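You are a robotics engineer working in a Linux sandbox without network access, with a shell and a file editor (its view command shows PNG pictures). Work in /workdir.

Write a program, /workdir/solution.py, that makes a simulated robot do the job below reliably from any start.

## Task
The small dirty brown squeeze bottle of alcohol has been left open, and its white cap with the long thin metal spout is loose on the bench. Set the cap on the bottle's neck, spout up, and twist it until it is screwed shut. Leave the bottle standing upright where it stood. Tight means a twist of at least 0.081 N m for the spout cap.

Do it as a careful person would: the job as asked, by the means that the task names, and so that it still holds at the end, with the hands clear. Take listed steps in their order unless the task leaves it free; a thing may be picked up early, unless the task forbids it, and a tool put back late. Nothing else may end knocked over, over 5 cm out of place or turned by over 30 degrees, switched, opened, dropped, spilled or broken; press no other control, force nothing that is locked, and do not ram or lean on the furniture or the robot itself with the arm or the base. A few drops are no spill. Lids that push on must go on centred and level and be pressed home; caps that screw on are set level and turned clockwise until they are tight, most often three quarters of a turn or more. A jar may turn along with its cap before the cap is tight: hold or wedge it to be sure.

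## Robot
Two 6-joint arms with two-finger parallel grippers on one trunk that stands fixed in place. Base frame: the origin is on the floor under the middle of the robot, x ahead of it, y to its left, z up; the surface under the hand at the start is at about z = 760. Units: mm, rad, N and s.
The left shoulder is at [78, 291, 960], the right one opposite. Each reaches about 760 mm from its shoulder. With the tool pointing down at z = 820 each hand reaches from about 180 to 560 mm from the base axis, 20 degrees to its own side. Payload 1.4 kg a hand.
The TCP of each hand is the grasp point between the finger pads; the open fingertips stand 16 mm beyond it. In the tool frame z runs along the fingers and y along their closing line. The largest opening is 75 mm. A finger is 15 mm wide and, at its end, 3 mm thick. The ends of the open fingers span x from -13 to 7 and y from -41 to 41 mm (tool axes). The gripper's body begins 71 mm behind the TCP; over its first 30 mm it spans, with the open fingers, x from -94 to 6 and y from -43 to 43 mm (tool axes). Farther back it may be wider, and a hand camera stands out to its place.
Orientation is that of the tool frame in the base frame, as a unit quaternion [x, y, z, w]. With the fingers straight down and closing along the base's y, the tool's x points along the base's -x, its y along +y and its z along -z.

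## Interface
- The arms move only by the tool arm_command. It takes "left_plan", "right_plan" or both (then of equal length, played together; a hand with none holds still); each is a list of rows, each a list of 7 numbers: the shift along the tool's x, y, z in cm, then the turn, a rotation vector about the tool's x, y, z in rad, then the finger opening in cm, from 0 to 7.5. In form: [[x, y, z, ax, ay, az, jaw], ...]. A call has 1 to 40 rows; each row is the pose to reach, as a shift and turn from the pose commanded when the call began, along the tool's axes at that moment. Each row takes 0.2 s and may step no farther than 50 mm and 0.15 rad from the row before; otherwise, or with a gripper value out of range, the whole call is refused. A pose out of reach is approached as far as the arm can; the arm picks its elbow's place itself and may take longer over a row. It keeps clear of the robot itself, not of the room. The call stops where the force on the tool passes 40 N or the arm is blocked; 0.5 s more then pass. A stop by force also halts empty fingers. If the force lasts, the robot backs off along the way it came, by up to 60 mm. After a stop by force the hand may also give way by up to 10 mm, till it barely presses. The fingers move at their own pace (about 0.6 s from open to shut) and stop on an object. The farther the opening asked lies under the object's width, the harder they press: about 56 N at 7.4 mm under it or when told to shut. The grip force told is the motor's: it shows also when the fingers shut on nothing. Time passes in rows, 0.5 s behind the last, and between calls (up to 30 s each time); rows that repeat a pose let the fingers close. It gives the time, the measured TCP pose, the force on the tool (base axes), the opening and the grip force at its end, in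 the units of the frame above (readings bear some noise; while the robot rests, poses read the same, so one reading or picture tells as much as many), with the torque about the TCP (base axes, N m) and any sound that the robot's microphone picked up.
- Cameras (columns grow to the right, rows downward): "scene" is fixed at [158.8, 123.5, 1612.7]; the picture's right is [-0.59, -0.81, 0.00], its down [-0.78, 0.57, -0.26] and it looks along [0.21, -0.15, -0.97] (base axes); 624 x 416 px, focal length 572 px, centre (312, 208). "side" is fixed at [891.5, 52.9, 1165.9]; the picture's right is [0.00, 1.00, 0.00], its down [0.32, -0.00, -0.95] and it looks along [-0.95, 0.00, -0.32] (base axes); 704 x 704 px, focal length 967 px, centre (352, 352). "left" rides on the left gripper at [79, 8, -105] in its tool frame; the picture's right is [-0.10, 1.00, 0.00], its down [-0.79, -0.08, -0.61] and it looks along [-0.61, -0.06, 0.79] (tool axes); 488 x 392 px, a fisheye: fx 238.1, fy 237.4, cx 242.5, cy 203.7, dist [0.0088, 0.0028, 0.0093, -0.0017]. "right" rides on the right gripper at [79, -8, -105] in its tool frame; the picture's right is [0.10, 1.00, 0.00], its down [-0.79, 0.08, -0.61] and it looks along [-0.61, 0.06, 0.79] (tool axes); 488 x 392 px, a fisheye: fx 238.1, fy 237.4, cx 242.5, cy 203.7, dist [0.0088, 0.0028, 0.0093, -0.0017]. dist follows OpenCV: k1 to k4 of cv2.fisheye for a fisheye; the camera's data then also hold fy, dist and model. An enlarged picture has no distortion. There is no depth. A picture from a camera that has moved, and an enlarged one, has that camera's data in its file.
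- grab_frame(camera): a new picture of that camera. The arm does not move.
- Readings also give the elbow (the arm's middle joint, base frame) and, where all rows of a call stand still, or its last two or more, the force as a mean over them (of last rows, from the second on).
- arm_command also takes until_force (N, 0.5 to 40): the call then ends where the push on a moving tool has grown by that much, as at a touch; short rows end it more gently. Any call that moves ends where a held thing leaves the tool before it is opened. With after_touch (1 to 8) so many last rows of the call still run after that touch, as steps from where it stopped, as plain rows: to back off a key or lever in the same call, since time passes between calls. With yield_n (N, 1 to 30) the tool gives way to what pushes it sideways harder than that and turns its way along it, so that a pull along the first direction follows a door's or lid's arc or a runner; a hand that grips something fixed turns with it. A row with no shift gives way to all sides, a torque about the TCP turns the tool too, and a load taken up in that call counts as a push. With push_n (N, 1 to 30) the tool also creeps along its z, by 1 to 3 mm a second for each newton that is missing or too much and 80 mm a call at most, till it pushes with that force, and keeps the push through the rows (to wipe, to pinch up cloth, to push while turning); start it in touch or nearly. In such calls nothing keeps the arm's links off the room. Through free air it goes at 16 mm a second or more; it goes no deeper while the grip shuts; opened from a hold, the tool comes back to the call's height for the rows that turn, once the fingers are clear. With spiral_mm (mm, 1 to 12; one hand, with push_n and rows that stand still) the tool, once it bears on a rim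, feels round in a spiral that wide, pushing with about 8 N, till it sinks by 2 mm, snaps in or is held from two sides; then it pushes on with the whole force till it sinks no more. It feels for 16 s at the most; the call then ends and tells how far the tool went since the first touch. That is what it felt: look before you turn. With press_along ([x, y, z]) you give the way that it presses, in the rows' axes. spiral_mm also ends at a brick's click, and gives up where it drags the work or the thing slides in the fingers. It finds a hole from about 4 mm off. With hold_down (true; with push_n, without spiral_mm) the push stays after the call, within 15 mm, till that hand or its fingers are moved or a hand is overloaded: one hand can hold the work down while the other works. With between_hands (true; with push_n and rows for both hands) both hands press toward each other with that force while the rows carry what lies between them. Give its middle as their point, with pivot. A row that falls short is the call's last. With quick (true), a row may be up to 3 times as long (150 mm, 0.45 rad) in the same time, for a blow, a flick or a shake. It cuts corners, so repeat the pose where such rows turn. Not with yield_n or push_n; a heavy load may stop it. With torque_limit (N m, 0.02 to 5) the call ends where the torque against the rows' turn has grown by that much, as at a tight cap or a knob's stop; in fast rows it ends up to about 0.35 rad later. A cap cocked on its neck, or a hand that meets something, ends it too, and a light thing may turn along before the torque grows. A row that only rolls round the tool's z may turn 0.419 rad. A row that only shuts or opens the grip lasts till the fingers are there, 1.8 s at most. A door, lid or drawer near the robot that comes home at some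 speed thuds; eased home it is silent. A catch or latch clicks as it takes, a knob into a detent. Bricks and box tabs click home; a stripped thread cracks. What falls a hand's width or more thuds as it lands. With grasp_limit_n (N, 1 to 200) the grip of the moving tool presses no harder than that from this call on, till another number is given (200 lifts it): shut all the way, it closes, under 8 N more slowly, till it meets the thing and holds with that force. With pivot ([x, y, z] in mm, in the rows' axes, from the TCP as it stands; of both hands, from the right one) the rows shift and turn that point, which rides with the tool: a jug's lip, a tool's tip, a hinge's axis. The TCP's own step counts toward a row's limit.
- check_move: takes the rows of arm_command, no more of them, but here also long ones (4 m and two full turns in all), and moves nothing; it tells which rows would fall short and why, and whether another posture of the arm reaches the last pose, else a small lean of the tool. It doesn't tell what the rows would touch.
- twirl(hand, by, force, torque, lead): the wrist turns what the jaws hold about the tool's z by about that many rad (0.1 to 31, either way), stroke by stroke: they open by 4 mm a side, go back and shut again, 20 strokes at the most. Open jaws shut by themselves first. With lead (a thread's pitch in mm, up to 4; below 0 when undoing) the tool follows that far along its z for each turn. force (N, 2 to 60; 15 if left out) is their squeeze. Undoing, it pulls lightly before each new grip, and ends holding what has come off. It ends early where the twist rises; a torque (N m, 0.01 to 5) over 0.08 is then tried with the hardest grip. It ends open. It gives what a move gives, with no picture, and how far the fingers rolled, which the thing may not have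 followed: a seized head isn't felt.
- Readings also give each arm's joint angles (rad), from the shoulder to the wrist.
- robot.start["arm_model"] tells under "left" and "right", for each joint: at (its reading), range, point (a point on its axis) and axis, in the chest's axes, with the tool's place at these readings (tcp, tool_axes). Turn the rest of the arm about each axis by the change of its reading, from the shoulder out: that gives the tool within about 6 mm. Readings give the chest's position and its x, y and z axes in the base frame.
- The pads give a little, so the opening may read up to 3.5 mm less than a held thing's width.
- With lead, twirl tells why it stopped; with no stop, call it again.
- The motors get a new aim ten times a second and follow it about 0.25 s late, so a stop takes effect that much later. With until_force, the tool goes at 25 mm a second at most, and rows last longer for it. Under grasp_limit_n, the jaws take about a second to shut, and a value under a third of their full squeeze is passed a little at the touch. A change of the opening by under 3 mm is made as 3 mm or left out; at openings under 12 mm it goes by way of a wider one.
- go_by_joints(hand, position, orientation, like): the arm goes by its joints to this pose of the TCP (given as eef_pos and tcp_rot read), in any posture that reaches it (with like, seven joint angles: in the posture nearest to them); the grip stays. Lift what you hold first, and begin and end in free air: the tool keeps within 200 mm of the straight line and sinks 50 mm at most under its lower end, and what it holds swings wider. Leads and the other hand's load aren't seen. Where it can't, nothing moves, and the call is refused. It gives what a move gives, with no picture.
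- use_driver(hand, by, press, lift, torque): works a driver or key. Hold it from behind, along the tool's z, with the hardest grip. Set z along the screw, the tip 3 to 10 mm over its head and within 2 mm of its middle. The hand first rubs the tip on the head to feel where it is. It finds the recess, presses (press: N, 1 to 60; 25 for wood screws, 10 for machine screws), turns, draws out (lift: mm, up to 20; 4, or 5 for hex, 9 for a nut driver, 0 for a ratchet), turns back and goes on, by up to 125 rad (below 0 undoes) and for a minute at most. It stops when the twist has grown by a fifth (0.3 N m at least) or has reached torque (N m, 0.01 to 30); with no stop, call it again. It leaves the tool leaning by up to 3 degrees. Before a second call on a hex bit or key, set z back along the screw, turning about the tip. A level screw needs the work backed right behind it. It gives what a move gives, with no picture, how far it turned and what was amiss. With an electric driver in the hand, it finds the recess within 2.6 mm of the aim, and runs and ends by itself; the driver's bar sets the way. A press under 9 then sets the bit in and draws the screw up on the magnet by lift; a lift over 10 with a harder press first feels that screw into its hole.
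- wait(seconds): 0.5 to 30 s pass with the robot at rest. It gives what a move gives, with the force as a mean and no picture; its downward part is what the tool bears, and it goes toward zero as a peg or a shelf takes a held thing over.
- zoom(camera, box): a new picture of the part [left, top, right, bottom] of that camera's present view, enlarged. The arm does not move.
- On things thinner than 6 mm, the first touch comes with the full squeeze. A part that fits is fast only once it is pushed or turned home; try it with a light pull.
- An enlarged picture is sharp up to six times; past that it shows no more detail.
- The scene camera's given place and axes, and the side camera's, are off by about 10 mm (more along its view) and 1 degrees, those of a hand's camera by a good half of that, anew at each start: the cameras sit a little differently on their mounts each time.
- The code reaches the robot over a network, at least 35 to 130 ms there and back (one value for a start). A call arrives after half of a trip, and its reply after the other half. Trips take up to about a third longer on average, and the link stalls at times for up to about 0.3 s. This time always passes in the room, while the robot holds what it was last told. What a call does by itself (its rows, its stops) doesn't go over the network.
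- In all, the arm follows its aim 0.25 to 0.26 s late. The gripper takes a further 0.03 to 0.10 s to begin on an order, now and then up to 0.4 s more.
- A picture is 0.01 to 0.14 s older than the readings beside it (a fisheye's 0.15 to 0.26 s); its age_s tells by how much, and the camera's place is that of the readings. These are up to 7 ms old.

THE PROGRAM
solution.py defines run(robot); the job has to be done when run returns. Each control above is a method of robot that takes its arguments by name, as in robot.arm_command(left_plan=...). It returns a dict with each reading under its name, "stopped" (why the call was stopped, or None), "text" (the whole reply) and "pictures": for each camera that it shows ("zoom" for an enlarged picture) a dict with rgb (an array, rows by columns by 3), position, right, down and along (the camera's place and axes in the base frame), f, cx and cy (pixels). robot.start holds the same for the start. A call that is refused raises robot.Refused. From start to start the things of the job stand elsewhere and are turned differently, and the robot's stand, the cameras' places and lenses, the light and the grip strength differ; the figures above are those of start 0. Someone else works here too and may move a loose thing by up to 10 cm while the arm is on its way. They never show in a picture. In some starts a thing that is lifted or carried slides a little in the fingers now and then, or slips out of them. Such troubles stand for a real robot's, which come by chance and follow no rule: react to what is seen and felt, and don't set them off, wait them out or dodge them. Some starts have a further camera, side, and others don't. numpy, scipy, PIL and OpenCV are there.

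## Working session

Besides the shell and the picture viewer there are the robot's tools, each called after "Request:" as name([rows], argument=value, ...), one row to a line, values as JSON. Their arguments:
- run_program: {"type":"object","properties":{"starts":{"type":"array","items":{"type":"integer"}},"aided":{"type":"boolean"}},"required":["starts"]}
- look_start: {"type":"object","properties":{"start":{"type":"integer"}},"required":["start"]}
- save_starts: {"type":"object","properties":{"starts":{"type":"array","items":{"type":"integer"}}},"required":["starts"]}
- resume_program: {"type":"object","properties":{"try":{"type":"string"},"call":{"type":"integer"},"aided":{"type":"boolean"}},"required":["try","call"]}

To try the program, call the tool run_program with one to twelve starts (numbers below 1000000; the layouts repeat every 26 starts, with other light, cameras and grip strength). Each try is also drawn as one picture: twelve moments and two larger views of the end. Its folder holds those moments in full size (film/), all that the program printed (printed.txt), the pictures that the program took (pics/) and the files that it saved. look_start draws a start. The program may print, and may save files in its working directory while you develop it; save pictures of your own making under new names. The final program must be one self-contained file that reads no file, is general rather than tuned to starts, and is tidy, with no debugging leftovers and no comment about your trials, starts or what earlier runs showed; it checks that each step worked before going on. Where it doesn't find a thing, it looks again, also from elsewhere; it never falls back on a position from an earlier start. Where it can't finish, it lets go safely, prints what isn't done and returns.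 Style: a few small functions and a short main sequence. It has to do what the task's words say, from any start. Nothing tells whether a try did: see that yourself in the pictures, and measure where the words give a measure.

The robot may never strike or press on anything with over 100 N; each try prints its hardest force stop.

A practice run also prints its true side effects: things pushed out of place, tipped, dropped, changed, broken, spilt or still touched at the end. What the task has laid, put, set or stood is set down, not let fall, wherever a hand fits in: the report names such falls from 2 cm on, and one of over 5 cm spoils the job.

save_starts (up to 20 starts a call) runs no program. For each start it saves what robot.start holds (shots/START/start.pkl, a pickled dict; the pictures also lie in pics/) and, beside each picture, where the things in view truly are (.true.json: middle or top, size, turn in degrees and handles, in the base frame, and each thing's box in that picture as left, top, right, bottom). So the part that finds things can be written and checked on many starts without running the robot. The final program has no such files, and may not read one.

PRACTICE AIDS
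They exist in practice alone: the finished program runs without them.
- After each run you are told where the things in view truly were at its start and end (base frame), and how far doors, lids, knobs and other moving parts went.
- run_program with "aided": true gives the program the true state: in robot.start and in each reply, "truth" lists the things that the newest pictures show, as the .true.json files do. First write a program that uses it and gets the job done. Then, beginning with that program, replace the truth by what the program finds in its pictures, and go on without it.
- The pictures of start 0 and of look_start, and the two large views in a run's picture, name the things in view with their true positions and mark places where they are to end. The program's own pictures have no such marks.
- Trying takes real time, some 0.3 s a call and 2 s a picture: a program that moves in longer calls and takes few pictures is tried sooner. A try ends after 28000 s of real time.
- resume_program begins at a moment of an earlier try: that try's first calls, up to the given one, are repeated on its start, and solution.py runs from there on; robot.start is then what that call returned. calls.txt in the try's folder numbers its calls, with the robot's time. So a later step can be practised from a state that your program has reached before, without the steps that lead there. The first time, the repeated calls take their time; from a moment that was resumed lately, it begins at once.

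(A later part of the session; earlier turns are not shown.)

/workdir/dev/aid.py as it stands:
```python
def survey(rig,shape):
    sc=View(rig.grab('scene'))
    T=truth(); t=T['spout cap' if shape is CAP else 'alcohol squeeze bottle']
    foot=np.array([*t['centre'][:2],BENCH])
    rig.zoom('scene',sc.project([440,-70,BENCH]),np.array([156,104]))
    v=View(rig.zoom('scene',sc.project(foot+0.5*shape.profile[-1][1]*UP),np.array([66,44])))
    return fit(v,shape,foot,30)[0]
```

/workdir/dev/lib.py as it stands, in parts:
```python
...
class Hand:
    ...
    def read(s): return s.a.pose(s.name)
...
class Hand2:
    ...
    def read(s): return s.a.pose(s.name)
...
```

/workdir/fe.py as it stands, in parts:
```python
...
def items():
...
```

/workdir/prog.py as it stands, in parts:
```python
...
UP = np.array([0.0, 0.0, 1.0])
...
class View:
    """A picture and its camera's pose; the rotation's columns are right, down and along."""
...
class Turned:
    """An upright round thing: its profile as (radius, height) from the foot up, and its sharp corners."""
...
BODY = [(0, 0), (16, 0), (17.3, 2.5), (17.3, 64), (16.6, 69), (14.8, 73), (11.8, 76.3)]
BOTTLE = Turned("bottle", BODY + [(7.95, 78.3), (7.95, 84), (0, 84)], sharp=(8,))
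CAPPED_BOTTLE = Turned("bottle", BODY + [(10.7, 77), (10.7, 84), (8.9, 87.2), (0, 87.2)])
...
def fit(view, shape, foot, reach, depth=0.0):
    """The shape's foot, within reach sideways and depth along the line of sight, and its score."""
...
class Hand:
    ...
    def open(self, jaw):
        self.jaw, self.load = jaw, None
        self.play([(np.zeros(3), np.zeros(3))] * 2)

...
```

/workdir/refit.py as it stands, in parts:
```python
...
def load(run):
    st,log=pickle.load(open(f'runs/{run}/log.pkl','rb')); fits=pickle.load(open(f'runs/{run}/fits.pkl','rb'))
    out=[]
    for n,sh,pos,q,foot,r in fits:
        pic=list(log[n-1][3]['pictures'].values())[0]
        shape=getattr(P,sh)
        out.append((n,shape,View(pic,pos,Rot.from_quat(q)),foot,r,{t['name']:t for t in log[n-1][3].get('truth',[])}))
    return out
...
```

Request:
resume_program(try="050_start555019", call=251, aided=true)

```text
start 555019: the program ran to its end; ended at 331 s after 8 calls; force stops 0; side effects: alcohol bottle is still touched; bottle wall is still touched; picture: runs/055_start555019/film.png
truly, at the start (base frame, mm): alcohol squeeze bottle middle [448.0, -132.0, 802.0], turned -44.0 degrees; bottle side middle [458.0, -142.0, 797.0], slid to -0.0 (shut 0.0, open 5.0); spout cap middle [410.0, 10.0, 782.0], turned 90.0 degrees; star screwdriver middle [597.0, 74.0, 822.0], turned 90.0 degrees; flat screwdriver middle [597.0, 98.0, 822.0], turned 90.0 degrees; three-wing screwdriver middle [597.0, 122.0, 822.0], turned 90.0 degrees; bit case lid middle [631.0, -315.0, 780.0], turned to -0.0 degrees (shut 0.0, open 110.0); customer phone middle [635.0, -195.0, 764.0], turned 92.0 degrees; bit case middle [630.0, -315.0, 769.0], turned 90.0 degrees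; screwdriver rack middle [595.0, 85.0, 794.0], turned 90.0 degrees; customer phone middle [632.0, -108.0, 764.0], turned 88.0 degrees; solder reel middle [610.0, -420.0, 774.0], turned 110.0 degrees; jar lid middle [725.0, -290.0, 832.0], turned 100.0 degrees; replacement battery middle [635.0, -20.0, 762.0], turned 93.0 degrees; bottle cap middle [660.0, 215.0, 872.0], turned 30.0 degrees
truly, at the end (base frame, mm): alcohol squeeze bottle middle [447.0, -134.0, 815.0], turned -55.0 degrees; bottle side middle [456.0, -145.0, 810.0], slid to 0.2 (shut 0.0, open 5.0); spout cap middle [445.0, -135.0, 880.0], turned 153.0 degrees; customer phone middle [632.0, -108.0, 764.0], turned 88.0 degrees; customer phone middle [635.0, -195.0, 764.0], turned 92.0 degrees; replacement battery middle [635.0, -20.0, 762.0], turned 93.0 degrees; bit case lid middle [631.0, -315.0, 780.0], turned to -0.0 degrees (shut 0.0, open 110.0); bit case middle [630.0, -315.0, 769.0], turned 90.0 degrees; star screwdriver middle [597.0, 74.0, 822.0], turned 90.0 degrees; screwdriver rack middle [595.0, 85.0, 794.0], turned 90.0 degrees; flat screwdriver middle [597.0, 98.0, 822.0], turned 90.0 degrees; three-wing screwdriver middle [597.0, 122.0, 822.0], turned 90.0 degrees; opening pick middle [721.0, -21.0, 761.0], turned 130.0 degrees; steel dish middle [745.0, -95.0, 771.0], turned 90.0 degrees; opening pick middle [716.0, 13.0, 761.0], turned -160.0 degrees; jar lid middle [725.0, -290.0, 832.0], turned 100.0 degrees
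truly, parts that move: bottle side slides from 0 (shut) to 5 (open) mm: -0 at the start, -0 to 1.1 on the way, 0.2 at the end; bit case lid turns from 0 (shut) to 110 (open) degrees: -0 at the start, -0 to -0 on the way, -0 at the end
330.9 R [447.0, -137.5, 818.8] gap 33.8 F 14.0  | alcoho [447.0, -134.0, 815.0] [773.0, 858.0] y-55.0 t2 None | bottle [456.0, -145.0, 810.0] None yNone tNone 0.2 | spout  [445.0, -135.0, 880.0] [857.0, 903.0] y153.0 t2 None
 | alcoho [447.0, -134.0, 815.0] [773.0, 858.0] y-55.0 t2 None | bottle [456.0, -145.0, 810.0] None yNone tNone 0.2 | spout  [445.0, -135.0, 880.0] [857.0, 903.0] y153.0 t2 None
 | alcoho [447.0, -134.0, 815.0] [773.0, 858.0] y-55.0 t2 None | bottle [456.0, -145.0, 810.0] None yNone tNone 0.2 | spout  [445.0, -135.0, 880.0] [857.0, 903.0] y153.0 t2 None
 | alcoho [447.0, -134.0, 815.0] [773.0, 858.0] y-55.0 t2 None | bottle [456.0, -145.0, 810.0] None yNone tNone 0.2 | spout  [445.0, -135.0, 880.0] [857.0, 903.0] y153.0 t2 None
 | alcoho [447.0, -134.0, 815.0] [773.0, 858.0] y-55.0 t2 None | bottle [456.0, -145.0, 810.0] None yNone tNone 0.2 | spout  [445.0, -135.0, 880.0] [857.0, 903.0] y153.0 t2 None
 | alcoho [447.0, -134.0, 815.0] [773.0, 858.0] y-55.0 t2 None | bottle [456.0, -145.0, 810.0] None yNone tNone 0.2 | spout  [445.0, -135.0, 880.0] [857.0, 903.0] y153.0 t2 None
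 | alcoho [447.0, -134.0, 815.0] [773.0, 858.0] y-55.0 t2 None | bottle [456.0, -145.0, 810.0] None yNone tNone 0.2 | spout  [445.0, -135.0, 880.0] [857.0, 903.0] y153.0 t2 None
 | alcoho [447.0, -134.0, 815.0] [773.0, 858.0] y-55.0 t2 None | bottle [456.0, -145.0, 810.0] None yNone tNone 0.2 | spout  [445.0, -135.0, 880.0] [857.0, 903.0] y153.0 t2 None
 | alcoho [447.0, -134.0, 815.0] [773.0, 858.0] y-55.0 t2 None | bottle [456.0, -145.0, 810.0] None yNone tNone 0.2 | spout  [445.0, -135.0, 880.0] [857.0, 903.0] y153.0 t2 None
```

Request:
resume_program(try="050_start555019", call=252, aided=true)

```text
start 555019: the program ran to its end; ended at 332 s after 8 calls; force stops 0; side effects: alcohol bottle is still touched; bottle wall is still touched; picture: runs/056_start555019/film.png
truly, at the start (base frame, mm): alcohol squeeze bottle middle [448.0, -132.0, 802.0], turned -44.0 degrees; bottle side middle [458.0, -142.0, 797.0], slid to -0.0 (shut 0.0, open 5.0); spout cap middle [410.0, 10.0, 782.0], turned 90.0 degrees; star screwdriver middle [597.0, 74.0, 822.0], turned 90.0 degrees; flat screwdriver middle [597.0, 98.0, 822.0], turned 90.0 degrees; three-wing screwdriver middle [597.0, 122.0, 822.0], turned 90.0 degrees; bit case lid middle [631.0, -315.0, 780.0], turned to -0.0 degrees (shut 0.0, open 110.0); customer phone middle [635.0, -195.0, 764.0], turned 92.0 degrees; bit case middle [630.0, -315.0, 769.0], turned 90.0 degrees; screwdriver rack middle [595.0, 85.0, 794.0], turned 90.0 degrees; customer phone middle [632.0, -108.0, 764.0], turned 88.0 degrees; solder reel middle [610.0, -420.0, 774.0], turned 110.0 degrees; jar lid middle [725.0, -290.0, 832.0], turned 100.0 degrees; replacement battery middle [635.0, -20.0,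 762.0], turned 93.0 degrees; bottle cap middle [660.0, 215.0, 872.0], turned 30.0 degrees
truly, at the end (base frame, mm): alcohol squeeze bottle middle [446.0, -134.0, 813.0], turned -55.0 degrees; spout cap middle [444.0, -135.0, 878.0], turned 153.0 degrees; customer phone middle [632.0, -108.0, 764.0], turned 88.0 degrees; customer phone middle [635.0, -195.0, 764.0], turned 92.0 degrees; replacement battery middle [635.0, -20.0, 762.0], turned 93.0 degrees; bit case lid middle [631.0, -315.0, 780.0], turned to -0.0 degrees (shut 0.0, open 110.0); bit case middle [630.0, -315.0, 769.0], turned 90.0 degrees; star screwdriver middle [597.0, 74.0, 822.0], turned 90.0 degrees; screwdriver rack middle [595.0, 85.0, 794.0], turned 90.0 degrees; flat screwdriver middle [597.0, 98.0, 822.0], turned 90.0 degrees; three-wing screwdriver middle [597.0, 122.0, 822.0], turned 90.0 degrees; opening pick middle [721.0, -21.0, 761.0], turned 130.0 degrees; steel dish middle [745.0, -95.0, 771.0], turned 90.0 degrees; opening pick middle [716.0, 13.0, 761.0], turned -160.0 degrees; jar lid middle [725.0, -290.0, 832.0], turned 100.0 degrees; waste solvent jar middle [725.0, -290.0, 797.0], turned 100.0 degrees
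truly, parts that move: bottle side slides from 0 (shut) to 5 (open) mm: -0 at the start, -0 to -0 on the way, -0 at the end; bit case lid turns from 0 (shut) to 110 (open) degrees: -0 at the start, -0 to -0 on the way, -0 at the end
331.6 R [446.1, -137.7, 817.1] gap 33.8 F 14.0  | alcoho [446.0, -134.0, 814.0] [771.0, 856.0] y-55.0 t2 None | spout  [444.0, -135.0, 878.0] [855.0, 901.0] y153.0 t2 None
 | alcoho [446.0, -134.0, 814.0] [771.0, 856.0] y-55.0 t2 None | spout  [444.0, -135.0, 878.0] [855.0, 901.0] y153.0 t2 None
 | alcoho [446.0, -134.0, 814.0] [771.0, 856.0] y-55.0 t2 None | spout  [444.0, -135.0, 878.0] [855.0, 901.0] y153.0 t2 None
 | alcoho [446.0, -134.0, 814.0] [771.0, 856.0] y-55.0 t2 None | spout  [444.0, -135.0, 878.0] [855.0, 901.0] y153.0 t2 None
 | alcoho [446.0, -134.0, 814.0] [771.0, 856.0] y-55.0 t2 None | spout  [444.0, -135.0, 878.0] [855.0, 901.0] y153.0 t2 None
 | alcoho [446.0, -134.0, 814.0] [771.0, 856.0] y-55.0 t2 None | spout  [444.0, -135.0, 878.0] [855.0, 901.0] y153.0 t2 None
 | alcoho [446.0, -134.0, 813.0] [771.0, 856.0] y-55.0 t2 None | spout  [444.0, -135.0, 878.0] [855.0, 901.0] y153.0 t2 None
 | alcoho [446.0, -134.0, 813.0] [771.0, 856.0] y-55.0 t2 None | spout  [444.0, -135.0, 878.0] [855.0, 901.0] y153.0 t2 None
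 | alcoho [446.0, -134.0, 813.0] [771.0, 856.0] y-55.0 t2 None | spout  [444.0, -135.0, 878.0] [855.0, 901.0] y153.0 t2 None
```

```bash
cd /workdir; cat > slips2.py <<'E'
import pickle,sys,glob,numpy as np
from scipy.spatial.transform import Rotation as Rot
np.set_printoptions(precision=1,suppress=True,linewidth=200)
for d in sorted(sum([glob.glob(f'runs/{a}*') for a in sys.argv[1:]],[])):
    if not glob.glob(d+'/log.pkl'): continue
    st,log=pickle.load(open(d+'/log.pkl','rb')); R=dict(st); rows=[]
    for i,(n,t,k,r,_) in enumerate(log):
        R.update(r)
        if n!='arm_command' or 'right_plan' not in k: continue
        T={t['name']:t for t in r.get('truth',[])}
        b=T.get('alcohol squeeze bottle')
        if b is None: continue
        q=Rot.from_quat(R['right_tcp_rot']); f=q.apply([0,0,1]); f[2]=0; f/=np.linalg.norm(f)
        rel=np.array(b['centre'])-R['right_eef_pos']
        rows.append((i+1,R['clock'],k['right_plan'][-1][6],R['right_finger_gap'],R['right_grip_force'],rel@f,rel[2],b['foot_top_z'][0],b['tilt'],r['stopped'],'grasp_limit_n' in k,T.get('bottle side',{}).get('now')))
    for j in range(1,len(rows)):
        a,b=rows[j-1],rows[j]
        if a[2]<=3.3 and b[2]<=3.3 and a[7]>762 and a[4]>3 and (b[4]<0.6*a[4] and not b[10] or b[6]-a[6]<-3.5 or b[9]):
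            print(d[5:])
            for x in rows[j-1:j+3]: print('   %d t%.1f jaw%.1f gap%.1f F%.1f fwd%.1f up%.1f foot%.0f tilt%s %s shut=%s s%s'%x)
E
python3 slips2.py 02 03 04 05 | cut -c1-150
```

```text
020_start9
   55 t62.2 jaw0.0 gap31.6 F13.6 fwd4.6 up-14.1 foot772 tilt1 None shut=False s3.0
   56 t65.4 jaw0.0 gap24.6 F8.8 fwd-34.0 up-42.9 foot760 tilt0 stopped in row 9 (right hand): the held thing left the tool; the commanded pose is now 
   58 t67.4 jaw0.0 gap22.4 F9.5 fwd-34.9 up-44.1 foot760 tilt0 None shut=False s-0.0
   59 t68.4 jaw0.0 gap22.4 F9.9 fwd-34.8 up-44.0 foot760 tilt0 None shut=False s-0.0
023_start24
   173 t258.7 jaw3.2 gap34.0 F15.2 fwd5.6 up-13.5 foot769 tilt1 None shut=False s-0.0
   174 t261.1 jaw3.2 gap33.7 F12.6 fwd8.1 up-22.6 foot760 tilt0 None shut=False s-0.0
   175 t262.9 jaw3.2 gap33.7 F13.2 fwd8.0 up-22.1 foot760 tilt0 None shut=False s-0.0
   176 t264.7 jaw3.2 gap33.7 F12.5 fwd7.5 up-22.1 foot760 tilt1 None shut=False s-0.0
023_start29
   64 t77.7 jaw3.2 gap32.5 F7.7 fwd14.6 up-12.3 foot769 tilt1 None shut=False s2.1
   65 t80.0 jaw3.2 gap33.2 F6.8 fwd10.4 up-29.7 foot763 tilt1 None shut=False s1.4
   66 t81.9 jaw3.2 gap33.2 F7.3 fwd11.9 up-30.0 foot761 tilt1 None shut=False s1.4
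   67 t83.7 jaw3.2 gap33.2 F6.9 fwd14.3 up-29.7 foot760 tilt2 None shut=False s1.4
023_start29
   218 t253.8 jaw3.2 gap32.3 F8.0 fwd14.7 up-14.0 foot766 tilt3 None shut=False s2.3
   219 t256.1 jaw3.2 gap33.2 F7.2 fwd14.3 up-21.6 foot760 tilt0 None shut=False s1.3
   220 t257.5 jaw3.2 gap33.2 F7.3 fwd13.3 up-21.4 foot760 tilt1 None shut=False s1.4
   222 t259.1 jaw3.2 gap33.2 F6.9 fwd12.5 up-21.1 foot760 tilt1 None shut=False s1.4
023_start29
   420 t487.6 jaw3.2 gap32.9 F7.1 fwd16.1 up-11.7 foot763 tilt1 None shut=False s1.6
   421 t489.4 jaw3.2 gap33.2 F9.2 fwd13.1 up-20.6 foot763 tilt1 None shut=False s1.3
   422 t491.2 jaw3.2 gap33.2 F9.0 fwd14.7 up-20.4 foot769 tilt2 None shut=False s1.3
   423 t493.0 jaw3.2 gap33.2 F8.7 fwd16.5 up-21.3 foot768 tilt3 None shut=False s1.3
023_start30
   51 t65.5 jaw3.2 gap32.5 F8.1 fwd5.8 up-13.9 foot768 tilt1 None shut=False s2.2
   52 t67.3 jaw3.2 gap32.2 F7.8 fwd8.9 up-17.9 foot763 tilt2 None shut=False s2.0
   53 t69.1 jaw3.2 gap32.5 F7.6 fwd10.1 up-18.4 foot767 tilt2 None shut=False s2.0
   54 t70.5 jaw3.2 gap32.5 F7.7 fwd11.1 up-19.0 foot765 tilt2 None shut=False s2.0
027_start29
   61 t76.7 jaw3.2 gap32.5 F7.8 fwd14.6 up-11.2 foot763 tilt1 None shut=False s2.0
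   62 t79.0 jaw3.2 gap33.2 F7.0 fwd12.2 up-27.5 foot763 tilt0 None shut=False s1.3
   63 t80.8 jaw3.2 gap33.2 F7.2 fwd14.0 up-27.5 foot761 tilt0 None shut=False s1.3
   64 t82.6 jaw3.2 gap33.2 F7.0 fwd15.7 up-28.4 foot760 tilt1 None shut=False s1.3
028_start29
   247 t356.0 jaw3.2 gap33.8 F10.8 fwd25.8 up-4.2 foot767 tilt6 None shut=False s-0.0
   248 t357.8 jaw3.2 gap33.6 F10.2 fwd29.3 up-19.6 foot758 tilt17 None shut=False s-0.0
   249 t359.6 jaw3.2 gap33.6 F9.6 fwd26.7 up-19.0 foot758 tilt18 None shut=False s-0.0
   250 t361.4 jaw3.2 gap33.6 F9.3 fwd24.7 up-19.1 foot758 tilt17 None shut=False s-0.0
028_start38
   54 t67.0 jaw3.2 gap33.1 F11.7 fwd3.6 up-14.8 foot775 tilt1 None shut=False s1.7
   55 t68.1 jaw3.2 gap33.4 F9.3 fwd6.3 up-32.6 foot760 tilt0 None shut=False s1.3
   57 t69.6 jaw3.2 gap33.4 F9.0 fwd6.4 up-32.3 foot760 tilt1 None shut=False s1.1
   58 t70.4 jaw3.2 gap33.4 F9.3 fwd6.2 up-32.4 foot760 tilt1 None shut=False s1.1
028_start39
   51 t66.4 jaw3.2 gap33.9 F15.7 fwd4.5 up-11.7 foot768 tilt1 None shut=False s-0.0
   52 t68.7 jaw3.2 gap33.9 F16.1 fwd3.0 up-28.0 foot762 tilt0 None shut=False s-0.0
   53 t70.5 jaw3.2 gap33.9 F16.1 fwd3.1 up-28.4 foot760 tilt1 None shut=False s-0.0
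   54 t71.8 jaw3.2 gap33.9 F16.0 fwd3.5 up-29.2 foot760 tilt2 None shut=False s-0.0
028_start39
   238 t337.0 jaw3.2 gap33.9 F14.7 fwd7.3 up-12.3 foot765 tilt1 None shut=False s-0.0
   239 t339.3 jaw3.2 gap33.9 F15.9 fwd8.3 up-17.3 foot760 tilt0 None shut=False s-0.0
   240 t341.1 jaw3.2 gap33.9 F15.9 fwd6.9 up-16.7 foot762 tilt1 None shut=False s-0.0
   241 t342.8 jaw3.2 gap33.9 F15.4 fwd6.4 up-16.4 foot763 tilt2 None shut=False s-0.0
030_start29
   315 t423.2 jaw3.2 gap33.2 F11.4 fwd21.7 up-8.4 foot767 tilt2 None shut=False s1.3
   316 t425.0 jaw3.2 gap33.6 F8.6 fwd18.8 up-21.8 foot760 tilt0 None shut=False s1.0
   317 t426.8 jaw3.2 gap33.6 F8.2 fwd17.2 up-21.0 foot763 tilt1 None shut=False s1.0
   318 t428.6 jaw3.2 gap33.6 F8.6 fwd14.9 up-21.3 foot764 tilt2 None shut=False s1.0
030_start63
   68 t91.5 jaw3.2 gap33.7 F10.3 fwd2.8 up-15.2 foot764 tilt1 None shut=False s1.1
   69 t93.3 jaw3.2 gap33.7 F10.0 fwd-4.8 up-22.6 foot770 tilt2 None shut=False s1.1
   70 t95.2 jaw3.2 gap33.7 F9.6 fwd-5.2 up-23.1 foot763 tilt1 None shut=False s1.1
   71 t97.0 jaw3.2 gap33.7 F9.7 fwd-6.3 up-23.5 foot761 tilt1 None shut=False s1.1
030_start9
   248 t346.2 jaw3.2 gap33.6 F15.4 fwd5.7 up-12.4 foot771 tilt1 None shut=False s1.2
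   249 t348.0 jaw3.2 gap32.8 F11.9 fwd11.7 up-23.8 foot760 tilt0 None shut=False s1.6
   250 t349.9 jaw3.2 gap32.8 F12.6 fwd11.2 up-23.6 foot760 tilt1 None shut=False s1.6
   251 t351.1 jaw3.2 gap32.8 F11.6 fwd11.0 up-23.2 foot761 tilt1 None shut=False s1.6
031_start29
   60 t78.8 jaw3.2 gap32.5 F8.6 fwd12.1 up-12.4 foot778 tilt1 None shut=False s2.1
   61 t80.6 jaw3.2 gap33.2 F7.2 fwd12.8 up-31.3 foot760 tilt1 None shut=False s1.3
   62 t82.4 jaw3.2 gap33.2 F7.0 fwd13.9 up-30.5 foot760 tilt2 None shut=False s1.3
   63 t84.2 jaw3.2 gap33.2 F6.8 fwd15.6 up-31.9 foot760 tilt1 None shut=False s1.3
031_start38
   56 t68.2 jaw3.2 gap33.1 F11.2 fwd7.8 up-14.6 foot771 tilt1 None shut=False s1.6
   57 t70.0 jaw3.2 gap33.1 F12.8 fwd5.5 up-33.6 foot760 tilt1 None shut=False s1.2
   58 t71.1 jaw3.2 gap33.1 F11.9 fwd8.9 up-33.4 foot760 tilt3 None shut=False s1.2
   60 t72.7 jaw3.2 gap33.1 F12.3 fwd9.6 up-33.2 foot760 tilt2 None shut=False s1.2
031_start49
   55 t75.2 jaw3.2 gap34.0 F14.1 fwd-2.4 up-10.4 foot769 tilt0 None shut=False s0.8
   56 t77.0 jaw3.2 gap34.0 F13.4 fwd-6.8 up-19.7 foot760 tilt0 None shut=False s0.7
   57 t78.6 jaw3.2 gap34.0 F13.6 fwd-7.8 up-20.4 foot760 tilt0 None shut=False s0.6
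   59 t80.3 jaw3.2 gap34.0 F14.0 fwd-8.4 up-20.5 foot760 tilt0 None shut=False s0.6
031_start49
   229 t316.4 jaw3.2 gap33.7 F14.0 fwd0.7 up-8.1 foot769 tilt2 None shut=False s0.5
   230 t318.2 jaw3.2 gap33.7 F10.9 fwd4.1 up-19.2 foot760 tilt0 None shut=False s0.6
   231 t320.1 jaw3.2 gap33.7 F11.3 fwd5.9 up-17.7 foot760 tilt1 None shut=False s0.6
   232 t321.9 jaw3.2 gap33.7 F10.9 fwd6.6 up-17.3 foot760 tilt1 None shut=False s0.6
031_start9
   318 t415.4 jaw3.2 gap32.5 F8.0 fwd5.8 up-11.5 foot763 tilt2 None shut=False s2.2
   319 t417.2 jaw3.2 gap33.0 F12.3 fwd2.5 up-22.4 foot760 tilt0 None shut=False s1.4
   320 t419.0 jaw3.2 gap33.0 F12.7 fwd2.3 up-21.7 foot766 tilt2 None shut=False s1.4
   321 t420.8 jaw3.2 gap33.0 F12.3 fwd3.0 up-22.2 foot761 tilt1 None shut=False s1.4
032_start29
   186 t260.3 jaw3.2 gap33.1 F5.9 fwd21.8 up-8.9 foot763 tilt2 None shut=False s1.4
   220 t319.8 jaw3.2 gap31.9 F0.0 fwd37.7 up-12.0 foot760 tilt0 None shut=False s-0.0
   221 t321.8 jaw3.2 gap31.9 F0.0 fwd37.7 up-12.0 foot760 tilt0 None shut=True s-0.0
   222 t323.9 jaw2.8 gap27.9 F0.1 fwd43.4 up-11.8 foot760 tilt0 None shut=True s-0.0
032_start46
   50 t67.8 jaw3.2 gap34.3 F14.8 fwd3.8 up-14.0 foot763 tilt2 None shut=False s-0.0
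   51 t69.7 jaw3.2 gap35.2 F0.1 fwd3.5 up-30.5 foot760 tilt2 None shut=False s-0.0
   52 t71.7 jaw3.2 gap34.0 F10.0 fwd2.3 up-31.7 foot760 tilt0 None shut=True s-0.0
   53 t73.5 jaw3.2 gap34.0 F10.2 fwd2.0 up-31.5 foot760 tilt0 None shut=False s-0.0
032_start61
   58 t75.1 jaw2.8 gap32.2 F8.1 fwd2.8 up-12.6 foot771 tilt1 None shut=False s2.4
   59 t76.9 jaw2.8 gap32.9 F12.7 fwd2.5 up-24.2 foot763 tilt3 None shut=False s1.6
   60 t78.6 jaw2.8 gap32.9 F12.7 fwd1.7 up-24.8 foot760 tilt3 None shut=False s1.6
   61 t80.4 jaw2.8 gap32.9 F12.2 fwd2.4 up-24.9 foot760 tilt3 None shut=False s1.6
032_start9
   51 t70.2 jaw2.8 gap32.2 F7.8 fwd5.3 up-13.9 foot763 tilt2 None shut=False s2.4
   52 t72.0 jaw2.8 gap32.8 F11.6 fwd0.2 up-24.7 foot763 tilt0 None shut=False s1.6
   53 t73.8 jaw2.8 gap32.8 F11.4 fwd-1.9 up-30.0 foot760 tilt0 None shut=False s1.7
   54 t75.6 jaw2.8 gap32.8 F11.7 fwd-2.2 up-30.6 foot760 tilt0 None shut=False s1.7
032_start9
   52 t72.0 jaw2.8 gap32.8 F11.6 fwd0.2 up-24.7 foot763 tilt0 None shut=False s1.6
   53 t73.8 jaw2.8 gap32.8 F11.4 fwd-1.9 up-30.0 foot760 tilt0 None shut=False s1.7
   54 t75.6 jaw2.8 gap32.8 F11.7 fwd-2.2 up-30.6 foot760 tilt0 None shut=False s1.7
   55 t77.4 jaw2.8 gap32.8 F10.9 fwd-2.1 up-30.7 foot760 tilt0 None shut=False s1.7
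033_start55
   51 t72.2 jaw2.8 gap32.5 F8.1 fwd13.8 up-10.6 foot764 tilt2 None shut=False s2.1
   52 t74.0 jaw2.8 gap33.0 F10.6 fwd9.2 up-23.3 foot762 tilt1 None shut=False s1.5
   53 t75.8 jaw2.8 gap33.0 F10.5 fwd10.3 up-23.5 foot771 tilt2 None shut=False s1.5
   54 t77.7 jaw2.8 gap33.0 F10.9 fwd12.1 up-24.2 foot763 tilt2 None shut=False s1.5
033_start55
   273 t379.7 jaw3.2 gap33.3 F12.0 fwd18.8 up-14.2 foot768 tilt1 None shut=False s1.3
   274 t382.1 jaw3.2 gap33.5 F8.4 fwd19.0 up-26.4 foot761 tilt0 None shut=False s1.2
   275 t383.9 jaw3.2 gap33.5 F9.4 fwd16.9 up-26.1 foot760 tilt0 None shut=False s1.2
   276 t385.7 jaw3.2 gap33.5 F9.0 fwd15.4 up-25.8 foot760 tilt0 None shut=False s1.2
034_start60
   131 t163.3 jaw3.2 gap33.9 F15.4 fwd5.3 up-5.2 foot765 tilt2 None shut=False s-0.0
   132 t165.6 jaw3.2 gap33.9 F12.2 fwd3.9 up-20.3 foot760 tilt1 None shut=False s-0.0
   133 t167.3 jaw3.2 gap33.9 F12.1 fwd6.0 up-20.3 foot760 tilt1 None shut=False s-0.0
   134 t169.1 jaw3.2 gap33.9 F12.5 fwd6.3 up-20.0 foot760 tilt0 None shut=False s-0.0
034_start60
   293 t380.9 jaw3.2 gap33.9 F14.7 fwd7.9 up-2.8 foot774 tilt1 None shut=False s-0.0
   294 t383.2 jaw3.2 gap33.9 F12.6 fwd6.0 up-15.6 foot761 tilt1 None shut=False s0.0
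   295 t384.6 jaw3.2 gap33.9 F11.9 fwd5.8 up-15.7 foot760 tilt0 None shut=False s0.0
   297 t386.2 jaw3.2 gap33.9 F13.1 fwd4.3 up-15.3 foot760 tilt1 None shut=False s-0.0
037_start1049
   188 t269.8 jaw3.2 gap33.7 F8.1 fwd13.4 up-7.3 foot764 tilt1 None shut=False s0.7
   211 t306.6 jaw3.2 gap32.6 F0.2 fwd23.3 up-12.7 foot760 tilt0 None shut=False s-0.0
   212 t308.7 jaw3.2 gap32.6 F0.1 fwd23.4 up-12.7 foot760 tilt0 None shut=True s-0.0
   213 t310.1 jaw2.8 gap27.4 F0.1 fwd29.4 up-12.9 foot760 tilt0 stopped in row 3 (right hand): the held thing left the tool; the commanded pose is now
037_start81
   281 t392.3 jaw3.2 gap33.9 F15.2 fwd19.7 up-13.3 foot764 tilt1 None shut=False s-0.0
   282 t394.1 jaw3.2 gap34.3 F9.6 fwd22.2 up-22.9 foot760 tilt1 None shut=False s-0.0
   283 t395.9 jaw3.2 gap33.9 F15.2 fwd20.4 up-21.9 foot762 tilt1 None shut=False s-0.0
   284 t397.8 jaw3.2 gap33.9 F14.9 fwd18.9 up-22.4 foot762 tilt2 None shut=False s-0.0
037_start92
   55 t71.0 jaw2.8 gap32.7 F7.8 fwd5.9 up-16.8 foot767 tilt1 None shut=False s2.1
   56 t72.8 jaw2.8 gap32.7 F9.8 fwd7.6 up-34.8 foot760 tilt0 None shut=False s1.7
   57 t74.5 jaw2.8 gap32.7 F8.9 fwd6.4 up-35.3 foot760 tilt1 None shut=False s1.6
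   58 t76.3 jaw2.8 gap32.7 F9.6 fwd5.8 up-35.7 foot760 tilt0 None shut=False s1.6
037_start94
   223 t302.1 jaw3.2 gap33.5 F7.6 fwd-7.2 up-11.8 foot768 tilt1 None shut=False s1.2
   224 t303.9 jaw3.2 gap33.5 F7.2 fwd1.2 up-21.1 foot760 tilt0 None shut=False s1.0
   225 t305.6 jaw3.2 gap33.5 F6.7 fwd2.6 up-20.8 foot760 tilt1 None shut=False s1.0
   226 t307.4 jaw3.2 gap33.5 F7.2 fwd4.7 up-20.2 foot760 tilt1 None shut=False s1.0
037_start99
   46 t60.1 jaw3.2 gap33.6 F11.7 fwd-0.5 up-11.9 foot766 tilt1 None shut=False s1.2
   47 t62.4 jaw3.2 gap33.9 F8.4 fwd-5.1 up-26.7 foot760 tilt0 None shut=False s1.0
   48 t64.1 jaw3.2 gap33.9 F8.4 fwd-5.8 up-27.9 foot760 tilt0 None shut=False s1.0
   49 t65.5 jaw3.2 gap33.6 F8.2 fwd-6.0 up-28.3 foot760 tilt0 None shut=False s1.0
051_start1065
   54 t68.6 jaw3.2 gap33.2 F7.2 fwd3.3 up-16.0 foot769 tilt0 None shut=False s1.5
   55 t70.3 jaw3.2 gap35.3 F0.1 fwd-0.2 up-29.3 foot759 tilt3 None shut=False s-0.0
   56 t72.3 jaw3.2 gap33.2 F6.9 fwd0.8 up-28.5 foot760 tilt3 None shut=True s1.5
   57 t74.0 jaw3.2 gap33.2 F6.9 fwd-1.1 up-28.8 foot760 tilt2 None shut=False s1.4
051_start1065
   215 t298.0 jaw3.2 gap33.2 F11.3 fwd-1.9 up-15.9 foot765 tilt1 None shut=False s1.6
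   216 t299.8 jaw3.2 gap33.2 F10.9 fwd-0.2 up-21.5 foot760 tilt0 None shut=False s1.6
   217 t301.6 jaw3.2 gap33.2 F11.5 fwd2.5 up-21.0 foot761 tilt1 None shut=False s1.6
   218 t303.3 jaw3.2 gap33.2 F11.3 fwd4.1 up-19.7 foot762 tilt2 None shut=False s1.6
051_start555019
   50 t64.6 jaw3.2 gap33.8 F12.7 fwd1.4 up-7.9 foot764 tilt1 None shut=False s0.8
   51 t66.4 jaw3.2 gap33.6 F12.1 fwd1.3 up-12.2 foot771 tilt1 None shut=False s0.8
   52 t68.2 jaw3.2 gap33.8 F14.0 fwd-4.5 up-21.0 foot760 tilt0 None shut=False s0.6
   53 t69.9 jaw3.2 gap33.8 F13.5 fwd-5.1 up-21.8 foot760 tilt1 None shut=False s0.6
051_start555019
   51 t66.4 jaw3.2 gap33.6 F12.1 fwd1.3 up-12.2 foot771 tilt1 None shut=False s0.8
   52 t68.2 jaw3.2 gap33.8 F14.0 fwd-4.5 up-21.0 foot760 tilt0 None shut=False s0.6
   53 t69.9 jaw3.2 gap33.8 F13.5 fwd-5.1 up-21.8 foot760 tilt1 None shut=False s0.6
   54 t71.7 jaw3.2 gap33.8 F13.7 fwd-6.5 up-21.8 foot760 tilt0 None shut=False s0.7
```

```bash
cd /workdir; grep -n "yaw, lean, point\|heights, spread" dev/prog_v*.py | cut -c1-170; grep -n "3\.3\|lean" dev/e*.py dev/aid.py dev/hand*.py | head -30 | cut -c1-170; cat ev.py; cat g2.py | head -40
```

```text
dev/prog_v2.py:422:    heights, spread = (110, 60, 14), 30
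dev/prog_v2.py:442:    heights, spread = (165, 105, 53), OPEN
dev/prog_v3.py:453:    heights, spread, narrow = (110, 60, 14), 30, 16
dev/prog_v3.py:469:    heights, spread, narrow = (165, 105, 53), OPEN, 45
dev/prog_v4.py:460:    heights, spread, narrow = (110, 60, 14), 30, 16
dev/prog_v4.py:476:    heights, spread, narrow = (165, 105, 53), OPEN, 45
dev/prog_v5_swivel.py:466:    yaw, lean, point = 110, 25, TIP
dev/prog_v5_swivel.py:467:    heights, spread, narrow = (110, 60, 14), 30, 16
dev/prog_v5_swivel.py:478:    yaw, lean, point = -112, 48, np.array([3.3, 0.0, 3.7])
dev/prog_v5_swivel.py:479:    heights, spread, narrow = (165, 105, 53), OPEN, 45
dev/prog_v6.py:467:    yaw, lean, point = 110, 25, TIP
dev/prog_v6.py:468:    heights, spread, narrow = (110, 60, 14), 30, 16
dev/prog_v6.py:479:    yaw, lean, point = -112, 48, np.array([3.3, 0.0, 3.7])
dev/prog_v6.py:480:    heights, spread, narrow = (165, 105, 53), OPEN, 45
dev/prog_v7.py:466:    yaw, lean, point = 110, 25, TIP
dev/prog_v7.py:467:    heights, spread, narrow = (110, 60, 14), 30, 16
dev/prog_v7.py:478:    yaw, lean, point = -112, 48, np.array([3.3, 0.0, 3.7])
dev/prog_v7.py:479:    heights, spread, narrow = (165, 105, 53), OPEN, 45
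dev/prog_v8.py:467:    yaw, lean, point = 110, 25, TIP
dev/prog_v8.py:468:    heights, spread, narrow = (110, 60, 14), 30, 16
dev/prog_v8.py:479:    yaw, lean, point = -112, 48, np.array([3.3, 0.0, 3.7])
dev/prog_v8.py:480:    heights, spread, narrow = (165, 105, 53), OPEN, 45
dev/hand.py:5:    tip=np.array([3.3,0,16.]); along=unit((tip-view.pos)*[1,0,1]); up=np.cross([0,1,0],along)
dev/hand2.py:92:def cap_pose(point,yaw,lean=25):
dev/hand2.py:93:    q=tool(yaw,-lean); return point-q.apply(CORNER),q
import pickle,sys,glob,re,numpy as np
for d in sorted(sum([glob.glob(f'runs/{a}*') for a in sys.argv[1:]],[])):
    try: tr=open(d+'/trace.txt').read().split('\n')
    except Exception as e: print(d,'nolog'); continue
    pull=[l.split()[2] for l in tr if ' pull ' in l]
    tw=''.join('T' if 'twist True' in l else '.' for l in tr if ' twist ' in l)
    def rel(l):
        m=re.findall(r' y(-?\d+)',l); return int(m[0])-int(m[1]) if len(m)>1 else None
    a=[l for l in tr if '===== screw_cap' in l]; b=[l for l in tr if '===== put_back' in l]
    tot=None
    if a and b and rel(a[0]) is not None and rel(b[-1]) is not None: tot=(rel(a[0])-rel(b[-1]))%360
    s=[float(x) for l in tr for x in re.findall(r' s(-?\d\.\d)$',l)]
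    sc=[float(x) for l in tr if re.search(r'fit (CAP|RAISED_CAP|BOTTLE) ',l) and not re.search(r'760\. *\]',l) for x in re.findall(r's=(\d\.\d+)',l)]
    print(d[5:],'pull',*pull,tw,'rim turn',tot,'panel',max(s,default=None),'minscore',min(sc,default=None),tr[-2][:90])
    for l in tr:
        if ('   !' in l and 'torque grew' not in l) or 'FAILED' in l or 'Error' in l: print('     ',l[:220])
import pickle,sys,glob
for d in sorted(sum([glob.glob(f'runs/{a}*') for a in sys.argv[1:]],[])):
    if not glob.glob(d+'/log.pkl'): continue
    st,log=pickle.load(open(d+'/log.pkl','rb')); out=[]
    for i,(n,t,k,r,_) in enumerate(log):
        if 'right_plan' in k and k.get('grasp_limit_n',99)<12:
            f=lambda r:f"{r['right_finger_gap']}/{r['right_grip_force']}/"+str({t['name']:t for t in r.get('truth',[])}.get('bottle side',{}).get('now'))
            out.append(f(log[i-1][3])+'>'+f(r)+('*' if r['stopped'] else ''))
    if out: print(d[5:],' '.join(out))
```

```bash
cd /workdir; sed -n 425,462p dev/prog_v2.py; grep -n "RIGHT\|holder_pose\|bottle_pose" dev/prog_v1.py dev/aid.py dev/hand2.py | head -20 | cut -c1-200
```

```text
        """The pose that has the fingers' lowest corner on the cap's axis, that high over its foot."""
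        rotation = tool(self.bearing(foot) + 110, 25)
        return foot + height * UP - rotation.apply(TIP), rotation

    def take(self, foot):
        self.open(16)
        self.grip(30)
        self.check_hold()
        self.load = self.in_tool(foot)

    def check_hold(self):
        if not 1.5 < self.reading("finger_gap") < 9:
            raise Failed("the cap is not in the fingers")


class Holder(Hand):
    """The hand for the bottle. It shuts only a little under the bottle's width, so as not to squeeze it."""
    heights, spread = (165, 105, 53), OPEN

    def pose_over(self, foot, height):
        """The pose that takes the bottle from the side, with the camera above it."""
        rotation = tool(self.bearing(foot) - 112, 48)
        return foot + height * UP - 5 * unit(rotation.apply(UP) * [1, 1, 0]), rotation

    def take(self, foot):
        self.open(45)
        self.grip(14, jaw=32)
        self.check_hold()
        self.load = self.in_tool(foot)

    def check_hold(self):
        if self.reading("grip_force") < 3:
            self.grip(14, jaw=32)
        if self.reading("grip_force") < 3 or self.reading("finger_gap") > 38:
            raise Failed("the bottle is not in the fingers")


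# ---------------------------------------------------------------- the steps
dev/prog_v1.py:367:def bottle_pose(hand, foot, height):
dev/prog_v1.py:424:        foot = approach(hand, BOTTLE, survey(rig, BOTTLE), bottle_pose, (145, 100, 52), OPEN)
dev/prog_v1.py:438:    rotation = bottle_pose(hand, place, 0)[1]
dev/prog_v1.py:487:    for hand, pose_at, height in ((left, cap_pose, 130), (right, bottle_pose, 170)):
```

```bash
cd /workdir; cat > t27.py <<'E'
import pickle,sys,glob,numpy as np
from prog import *
np.set_printoptions(precision=1,suppress=True,linewidth=200)
BODYONLY=Turned('b',BODY+[(0,76.3)])
res={}
for d in sorted(sum([glob.glob(f'runs/{a}*') for a in sys.argv[1:]],[])):
    if not glob.glob(d+'/fits.pkl'): continue
    st,log=pickle.load(open(d+'/log.pkl','rb')); F=pickle.load(open(d+'/fits.pkl','rb'))
    seen=set(); out=[]
    for n,nm,pos,q,foot,r in F:
        if nm!='RAISED_CAP' or n in seen: continue
        seen.add(n)
        if len(seen)>3: break
        name,t,k,rep,_=log[n-1]
        T={t['name']:t for t in rep.get('truth',[])}
        if 'spout cap' not in T or 'alcohol squeeze bottle' not in T: continue
        v=View(rep['pictures']['zoom'],pos,Rot.from_quat(q))
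        c,b=T['spout cap'],T['alcohol squeeze bottle']
        sep=c['foot_top_z'][0]-b['foot_top_z'][0]+3
        g=r[0]-sep*UP
        for sh,sn in ((BOTTLE,'B'),(CAPPED_BOTTLE,'C')):
            es=[]
            for dz in (-8,0,8):
                f,s=max([fit(v,sh,g+dz*UP,w,14) for w in (6,3)],key=lambda x:x[1])
                es.append((f[2]-g[2],s))
            res.setdefault((t,len(seen),sn),[]).append([e[0] for e in es]+[es[1][1]])
for k,v in res.items():
    v=np.array(v); print(k,len(v),'med',np.median(v,0).round(2),'sd',v.std(0),'min',v.min(0),'max',v.max(0))
E
time python3 t27.py 036 037 038 051
```

```text
('zleft', 1, 'B') 13 med [-5.7  3.1  2.6  0.3] sd [9.8 7.4 4.8 0. ] min [-21.9 -13.8  -5.9   0.2] max [ 5.1 13.9  7.6  0.4]
('zleft', 1, 'C') 13 med [-8.   3.5  3.8  0.3] sd [9.4 7.9 4.5 0. ] min [-21.9 -13.8  -5.1   0.2] max [5.5 8.9 8.8 0.4]
('zright', 2, 'B') 13 med [5.1 4.9 5.4 0.3] sd [8.8 5.6 5.2 0. ] min [-20.2 -12.6  -5.3   0.2] max [ 5.6 13.4 17.3  0.3]
('zright', 2, 'C') 13 med [4.8 5.2 5.4 0.2] sd [8.6 3.8 4.4 0. ] min [-21.   -1.9  -2.1   0.2] max [ 5.6 13.  18.3  0.3]
('zright', 3, 'B') 13 med [1.4 4.9 4.7 0.3] sd [9.1 7.3 3.6 0. ] min [-17.9 -12.6  -4.9   0.2] max [ 5.4 13.1  8.4  0.3]
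('zright', 3, 'C') 13 med [4.8 5.3 5.  0.3] sd [4.6 1.3 1.  0. ] min [-12.2   3.    3.2   0.2] max [5.5 7.7 7.3 0.4]
real	1m19.016s
user	1m22.796s
sys	0m4.087s
```

```bash
cd /workdir; cat > pull2.py <<'E'
import pickle,sys,glob,numpy as np,re
np.set_printoptions(precision=1,suppress=True,linewidth=200)
rows=[]
for d in sorted(sum([glob.glob(f'runs/{a}*') for a in sys.argv[1:]],[])):
    if not glob.glob(d+'/log.pkl'): continue
    tr=open(d+'/trace.txt').read()
    P=[(int(a),float(b)) for a,b in re.findall(r'\[(\d+)\] pull (-?[\d.]+)',tr)]
    if not P: continue
    st,log=pickle.load(open(d+'/log.pkl','rb'))
    for n,p in P:
        a,b=log[n-2][3],log[n-1][3]
        if 'left_eef_pos' not in a: continue
        f=lambda r,nm:{t['name']:t for t in r.get('truth',[])}.get(nm,{}).get('foot_top_z',[np.nan])[0]
        dz=lambda k:b[k][2]-a[k][2]
        rows.append((d[5:],p,dz('left_eef_pos'),dz('right_eef_pos'),a['left_contact_force'][2],b['left_contact_force'][2],a['right_contact_force'][2],b['right_contact_force'][2],b['right_grip_force'],f(b,'alcohol squeeze bottle')-760,f(a,'spout cap')-f(a,'alcohol squeeze bottle'),f(b,'spout cap')-f(b,'alcohol squeeze bottle')))
rows.sort(key=lambda r:r[1])
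for r in rows[::5][:-4]+rows[-20:]: print('%-18s pull %4.1f Ldz %4.1f Rdz %4.1f LF %5.1f>%5.1f RF %5.1f>%5.1f grip %4.1f foot %3.0f sep %3.0f>%3.0f'%r)
E
python3 pull2.py 02 03 051
```

```text
051_start555019    pull  0.3 Ldz  0.3 Rdz  0.0 LF   6.5>  4.0 RF   1.5>  1.5 grip 11.1 foot   0 sep  87> 87
023_start20        pull  1.5 Ldz  9.7 Rdz  8.2 LF   2.4> -3.5 RF   2.2>  3.3 grip 11.5 foot   8 sep  87> 87
037_start92        pull  1.6 Ldz  7.9 Rdz  6.3 LF   3.7> -4.6 RF   2.9>  3.1 grip  8.1 foot   6 sep  87> 87
028_start40        pull  1.7 Ldz  6.6 Rdz  4.9 LF   3.7> -3.6 RF   3.3>  3.3 grip  7.6 foot   4 sep  87> 88
031_start44        pull  1.7 Ldz  6.9 Rdz  5.2 LF   3.6> -3.0 RF   2.3>  3.2 grip  8.3 foot   5 sep  87> 87
023_start17        pull  1.8 Ldz  6.9 Rdz  5.1 LF   5.3> -4.2 RF   2.7>  2.8 grip 14.1 foot   5 sep  87> 88
036_start1050      pull  1.8 Ldz  5.4 Rdz  3.6 LF   5.4> -2.2 RF   3.6>  3.0 grip  7.7 foot   3 sep  87> 88
028_start36        pull  1.9 Ldz  6.5 Rdz  4.6 LF   4.9> -3.3 RF   1.9>  2.9 grip  6.9 foot   4 sep  87> 88
031_start49        pull  1.9 Ldz  5.5 Rdz  3.6 LF   5.3> -3.8 RF   0.3>  1.4 grip 13.6 foot   3 sep  87> 88
027_start33        pull  2.0 Ldz  6.4 Rdz  4.4 LF   2.3> -4.9 RF   3.3>  3.0 grip 17.3 foot   4 sep  87> 87
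027_start34        pull  2.1 Ldz  6.3 Rdz  4.2 LF   5.4> -3.5 RF   1.5>  0.3 grip 13.3 foot   4 sep  87> 88
032_start38        pull  2.1 Ldz  7.3 Rdz  5.2 LF   2.7> -3.6 RF   2.0>  2.5 grip  9.0 foot   5 sep  87> 87
037_start4         pull  2.1 Ldz  7.4 Rdz  5.3 LF   4.2> -3.8 RF   0.9>  2.1 grip  6.9 foot   5 sep  87> 88
033_start4         pull  2.2 Ldz  8.0 Rdz  5.8 LF   3.5> -4.5 RF   2.9>  3.6 grip  7.5 foot   6 sep  87> 87
032_start35        pull  2.3 Ldz  9.1 Rdz  6.8 LF   2.3> -5.2 RF   3.3>  4.1 grip  8.7 foot   7 sep  87> 87
034_start65        pull  2.4 Ldz  6.8 Rdz  4.4 LF   4.6> -4.0 RF   1.8>  2.0 grip 15.0 foot   4 sep  87> 88
030_start35        pull  2.5 Ldz  8.4 Rdz  5.9 LF   1.8> -4.6 RF   3.3>  2.8 grip 14.4 foot   6 sep  87> 87
030_start9         pull  2.7 Ldz  9.9 Rdz  7.2 LF   2.2> -5.1 RF   1.8>  3.2 grip 16.4 foot   7 sep  87> 88
027_start29        pull  2.8 Ldz 10.1 Rdz  7.3 LF   2.0> -4.7 RF   2.5>  1.2 grip  7.2 foot   8 sep  87> 87
027_start35        pull  2.8 Ldz  8.6 Rdz  5.8 LF   3.3> -5.0 RF   2.6>  2.7 grip  8.1 foot   6 sep  87> 88
032_start61        pull  2.8 Ldz  9.5 Rdz  6.7 LF   1.5> -4.5 RF   2.8>  3.5 grip  8.3 foot   7 sep  87> 87
033_start55        pull  2.8 Ldz  8.0 Rdz  5.2 LF   2.2> -5.6 RF   3.0>  3.4 grip  7.0 foot   6 sep  87> 87
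037_start81        pull  2.8 Ldz  7.1 Rdz  4.3 LF   2.8> -5.4 RF   1.5>  0.5 grip  6.2 foot   4 sep  87> 87
033_start29        pull  3.2 Ldz  6.7 Rdz  3.5 LF   3.9> -4.3 RF   2.1>  2.1 grip  8.7 foot   4 sep  87> 87
037_start94        pull  4.5 Ldz  7.4 Rdz  2.9 LF   5.1> -1.9 RF   3.1>  3.1 grip  7.8 foot   5 sep  87> 87
028_start33        pull  6.8 Ldz 10.6 Rdz  3.8 LF   1.8> -2.9 RF   0.1>  1.0 grip 14.4 foot   8 sep  87> 88
030_start29        pull  7.1 Ldz 10.5 Rdz  3.4 LF   2.3> -2.7 RF   1.5>  0.3 grip 12.8 foot   9 sep  87> 87
027_start33        pull  7.9 Ldz 11.7 Rdz  3.8 LF   3.8> -2.9 RF   2.2>  1.9 grip  9.8 foot  10 sep  87> 87
023_start21        pull 10.9 Ldz 10.9 Rdz  0.0 LF   2.9> -2.2 RF   3.1>  2.9 grip 12.6 foot   0 sep  84> 93
023_start26        pull 11.2 Ldz 11.4 Rdz  0.2 LF   1.6> -2.6 RF   2.8>  1.6 grip  9.9 foot   0 sep  84> 95
023_start19        pull 13.0 Ldz 13.0 Rdz  0.0 LF   3.0> -1.3 RF  -0.9>  0.2 grip 12.3 foot   0 sep  83> 96
023_start26        pull 14.1 Ldz 14.1 Rdz  0.0 LF   2.2> -1.9 RF   2.7>  2.1 grip 14.2 foot   0 sep  84> 96
023_start26        pull 15.4 Ldz 15.5 Rdz  0.1 LF   0.4> -3.0 RF   3.2>  2.8 grip 14.9 foot   0 sep  84> 98
023_start26        pull 15.5 Ldz 15.6 Rdz  0.1 LF   2.4> -1.7 RF   3.1>  2.5 grip 11.0 foot   0 sep  84> 98
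023_start29        pull 18.2 Ldz 18.2 Rdz  0.0 LF   0.4> -2.0 RF   2.3>  2.5 grip  8.2 foot   0 sep  84>101
023_start29        pull 18.3 Ldz 18.3 Rdz  0.0 LF   1.4> -2.1 RF   3.0>  2.9 grip  8.5 foot   0 sep  84>101
023_start26        pull 18.4 Ldz 18.4 Rdz  0.0 LF   1.4> -2.4 RF   3.2>  3.2 grip 13.7 foot   0 sep  84>101
023_start29        pull 20.4 Ldz 20.2 Rdz -0.2 LF   0.2> -2.6 RF   0.1>  0.5 grip  6.4 foot   0 sep  84>103
```

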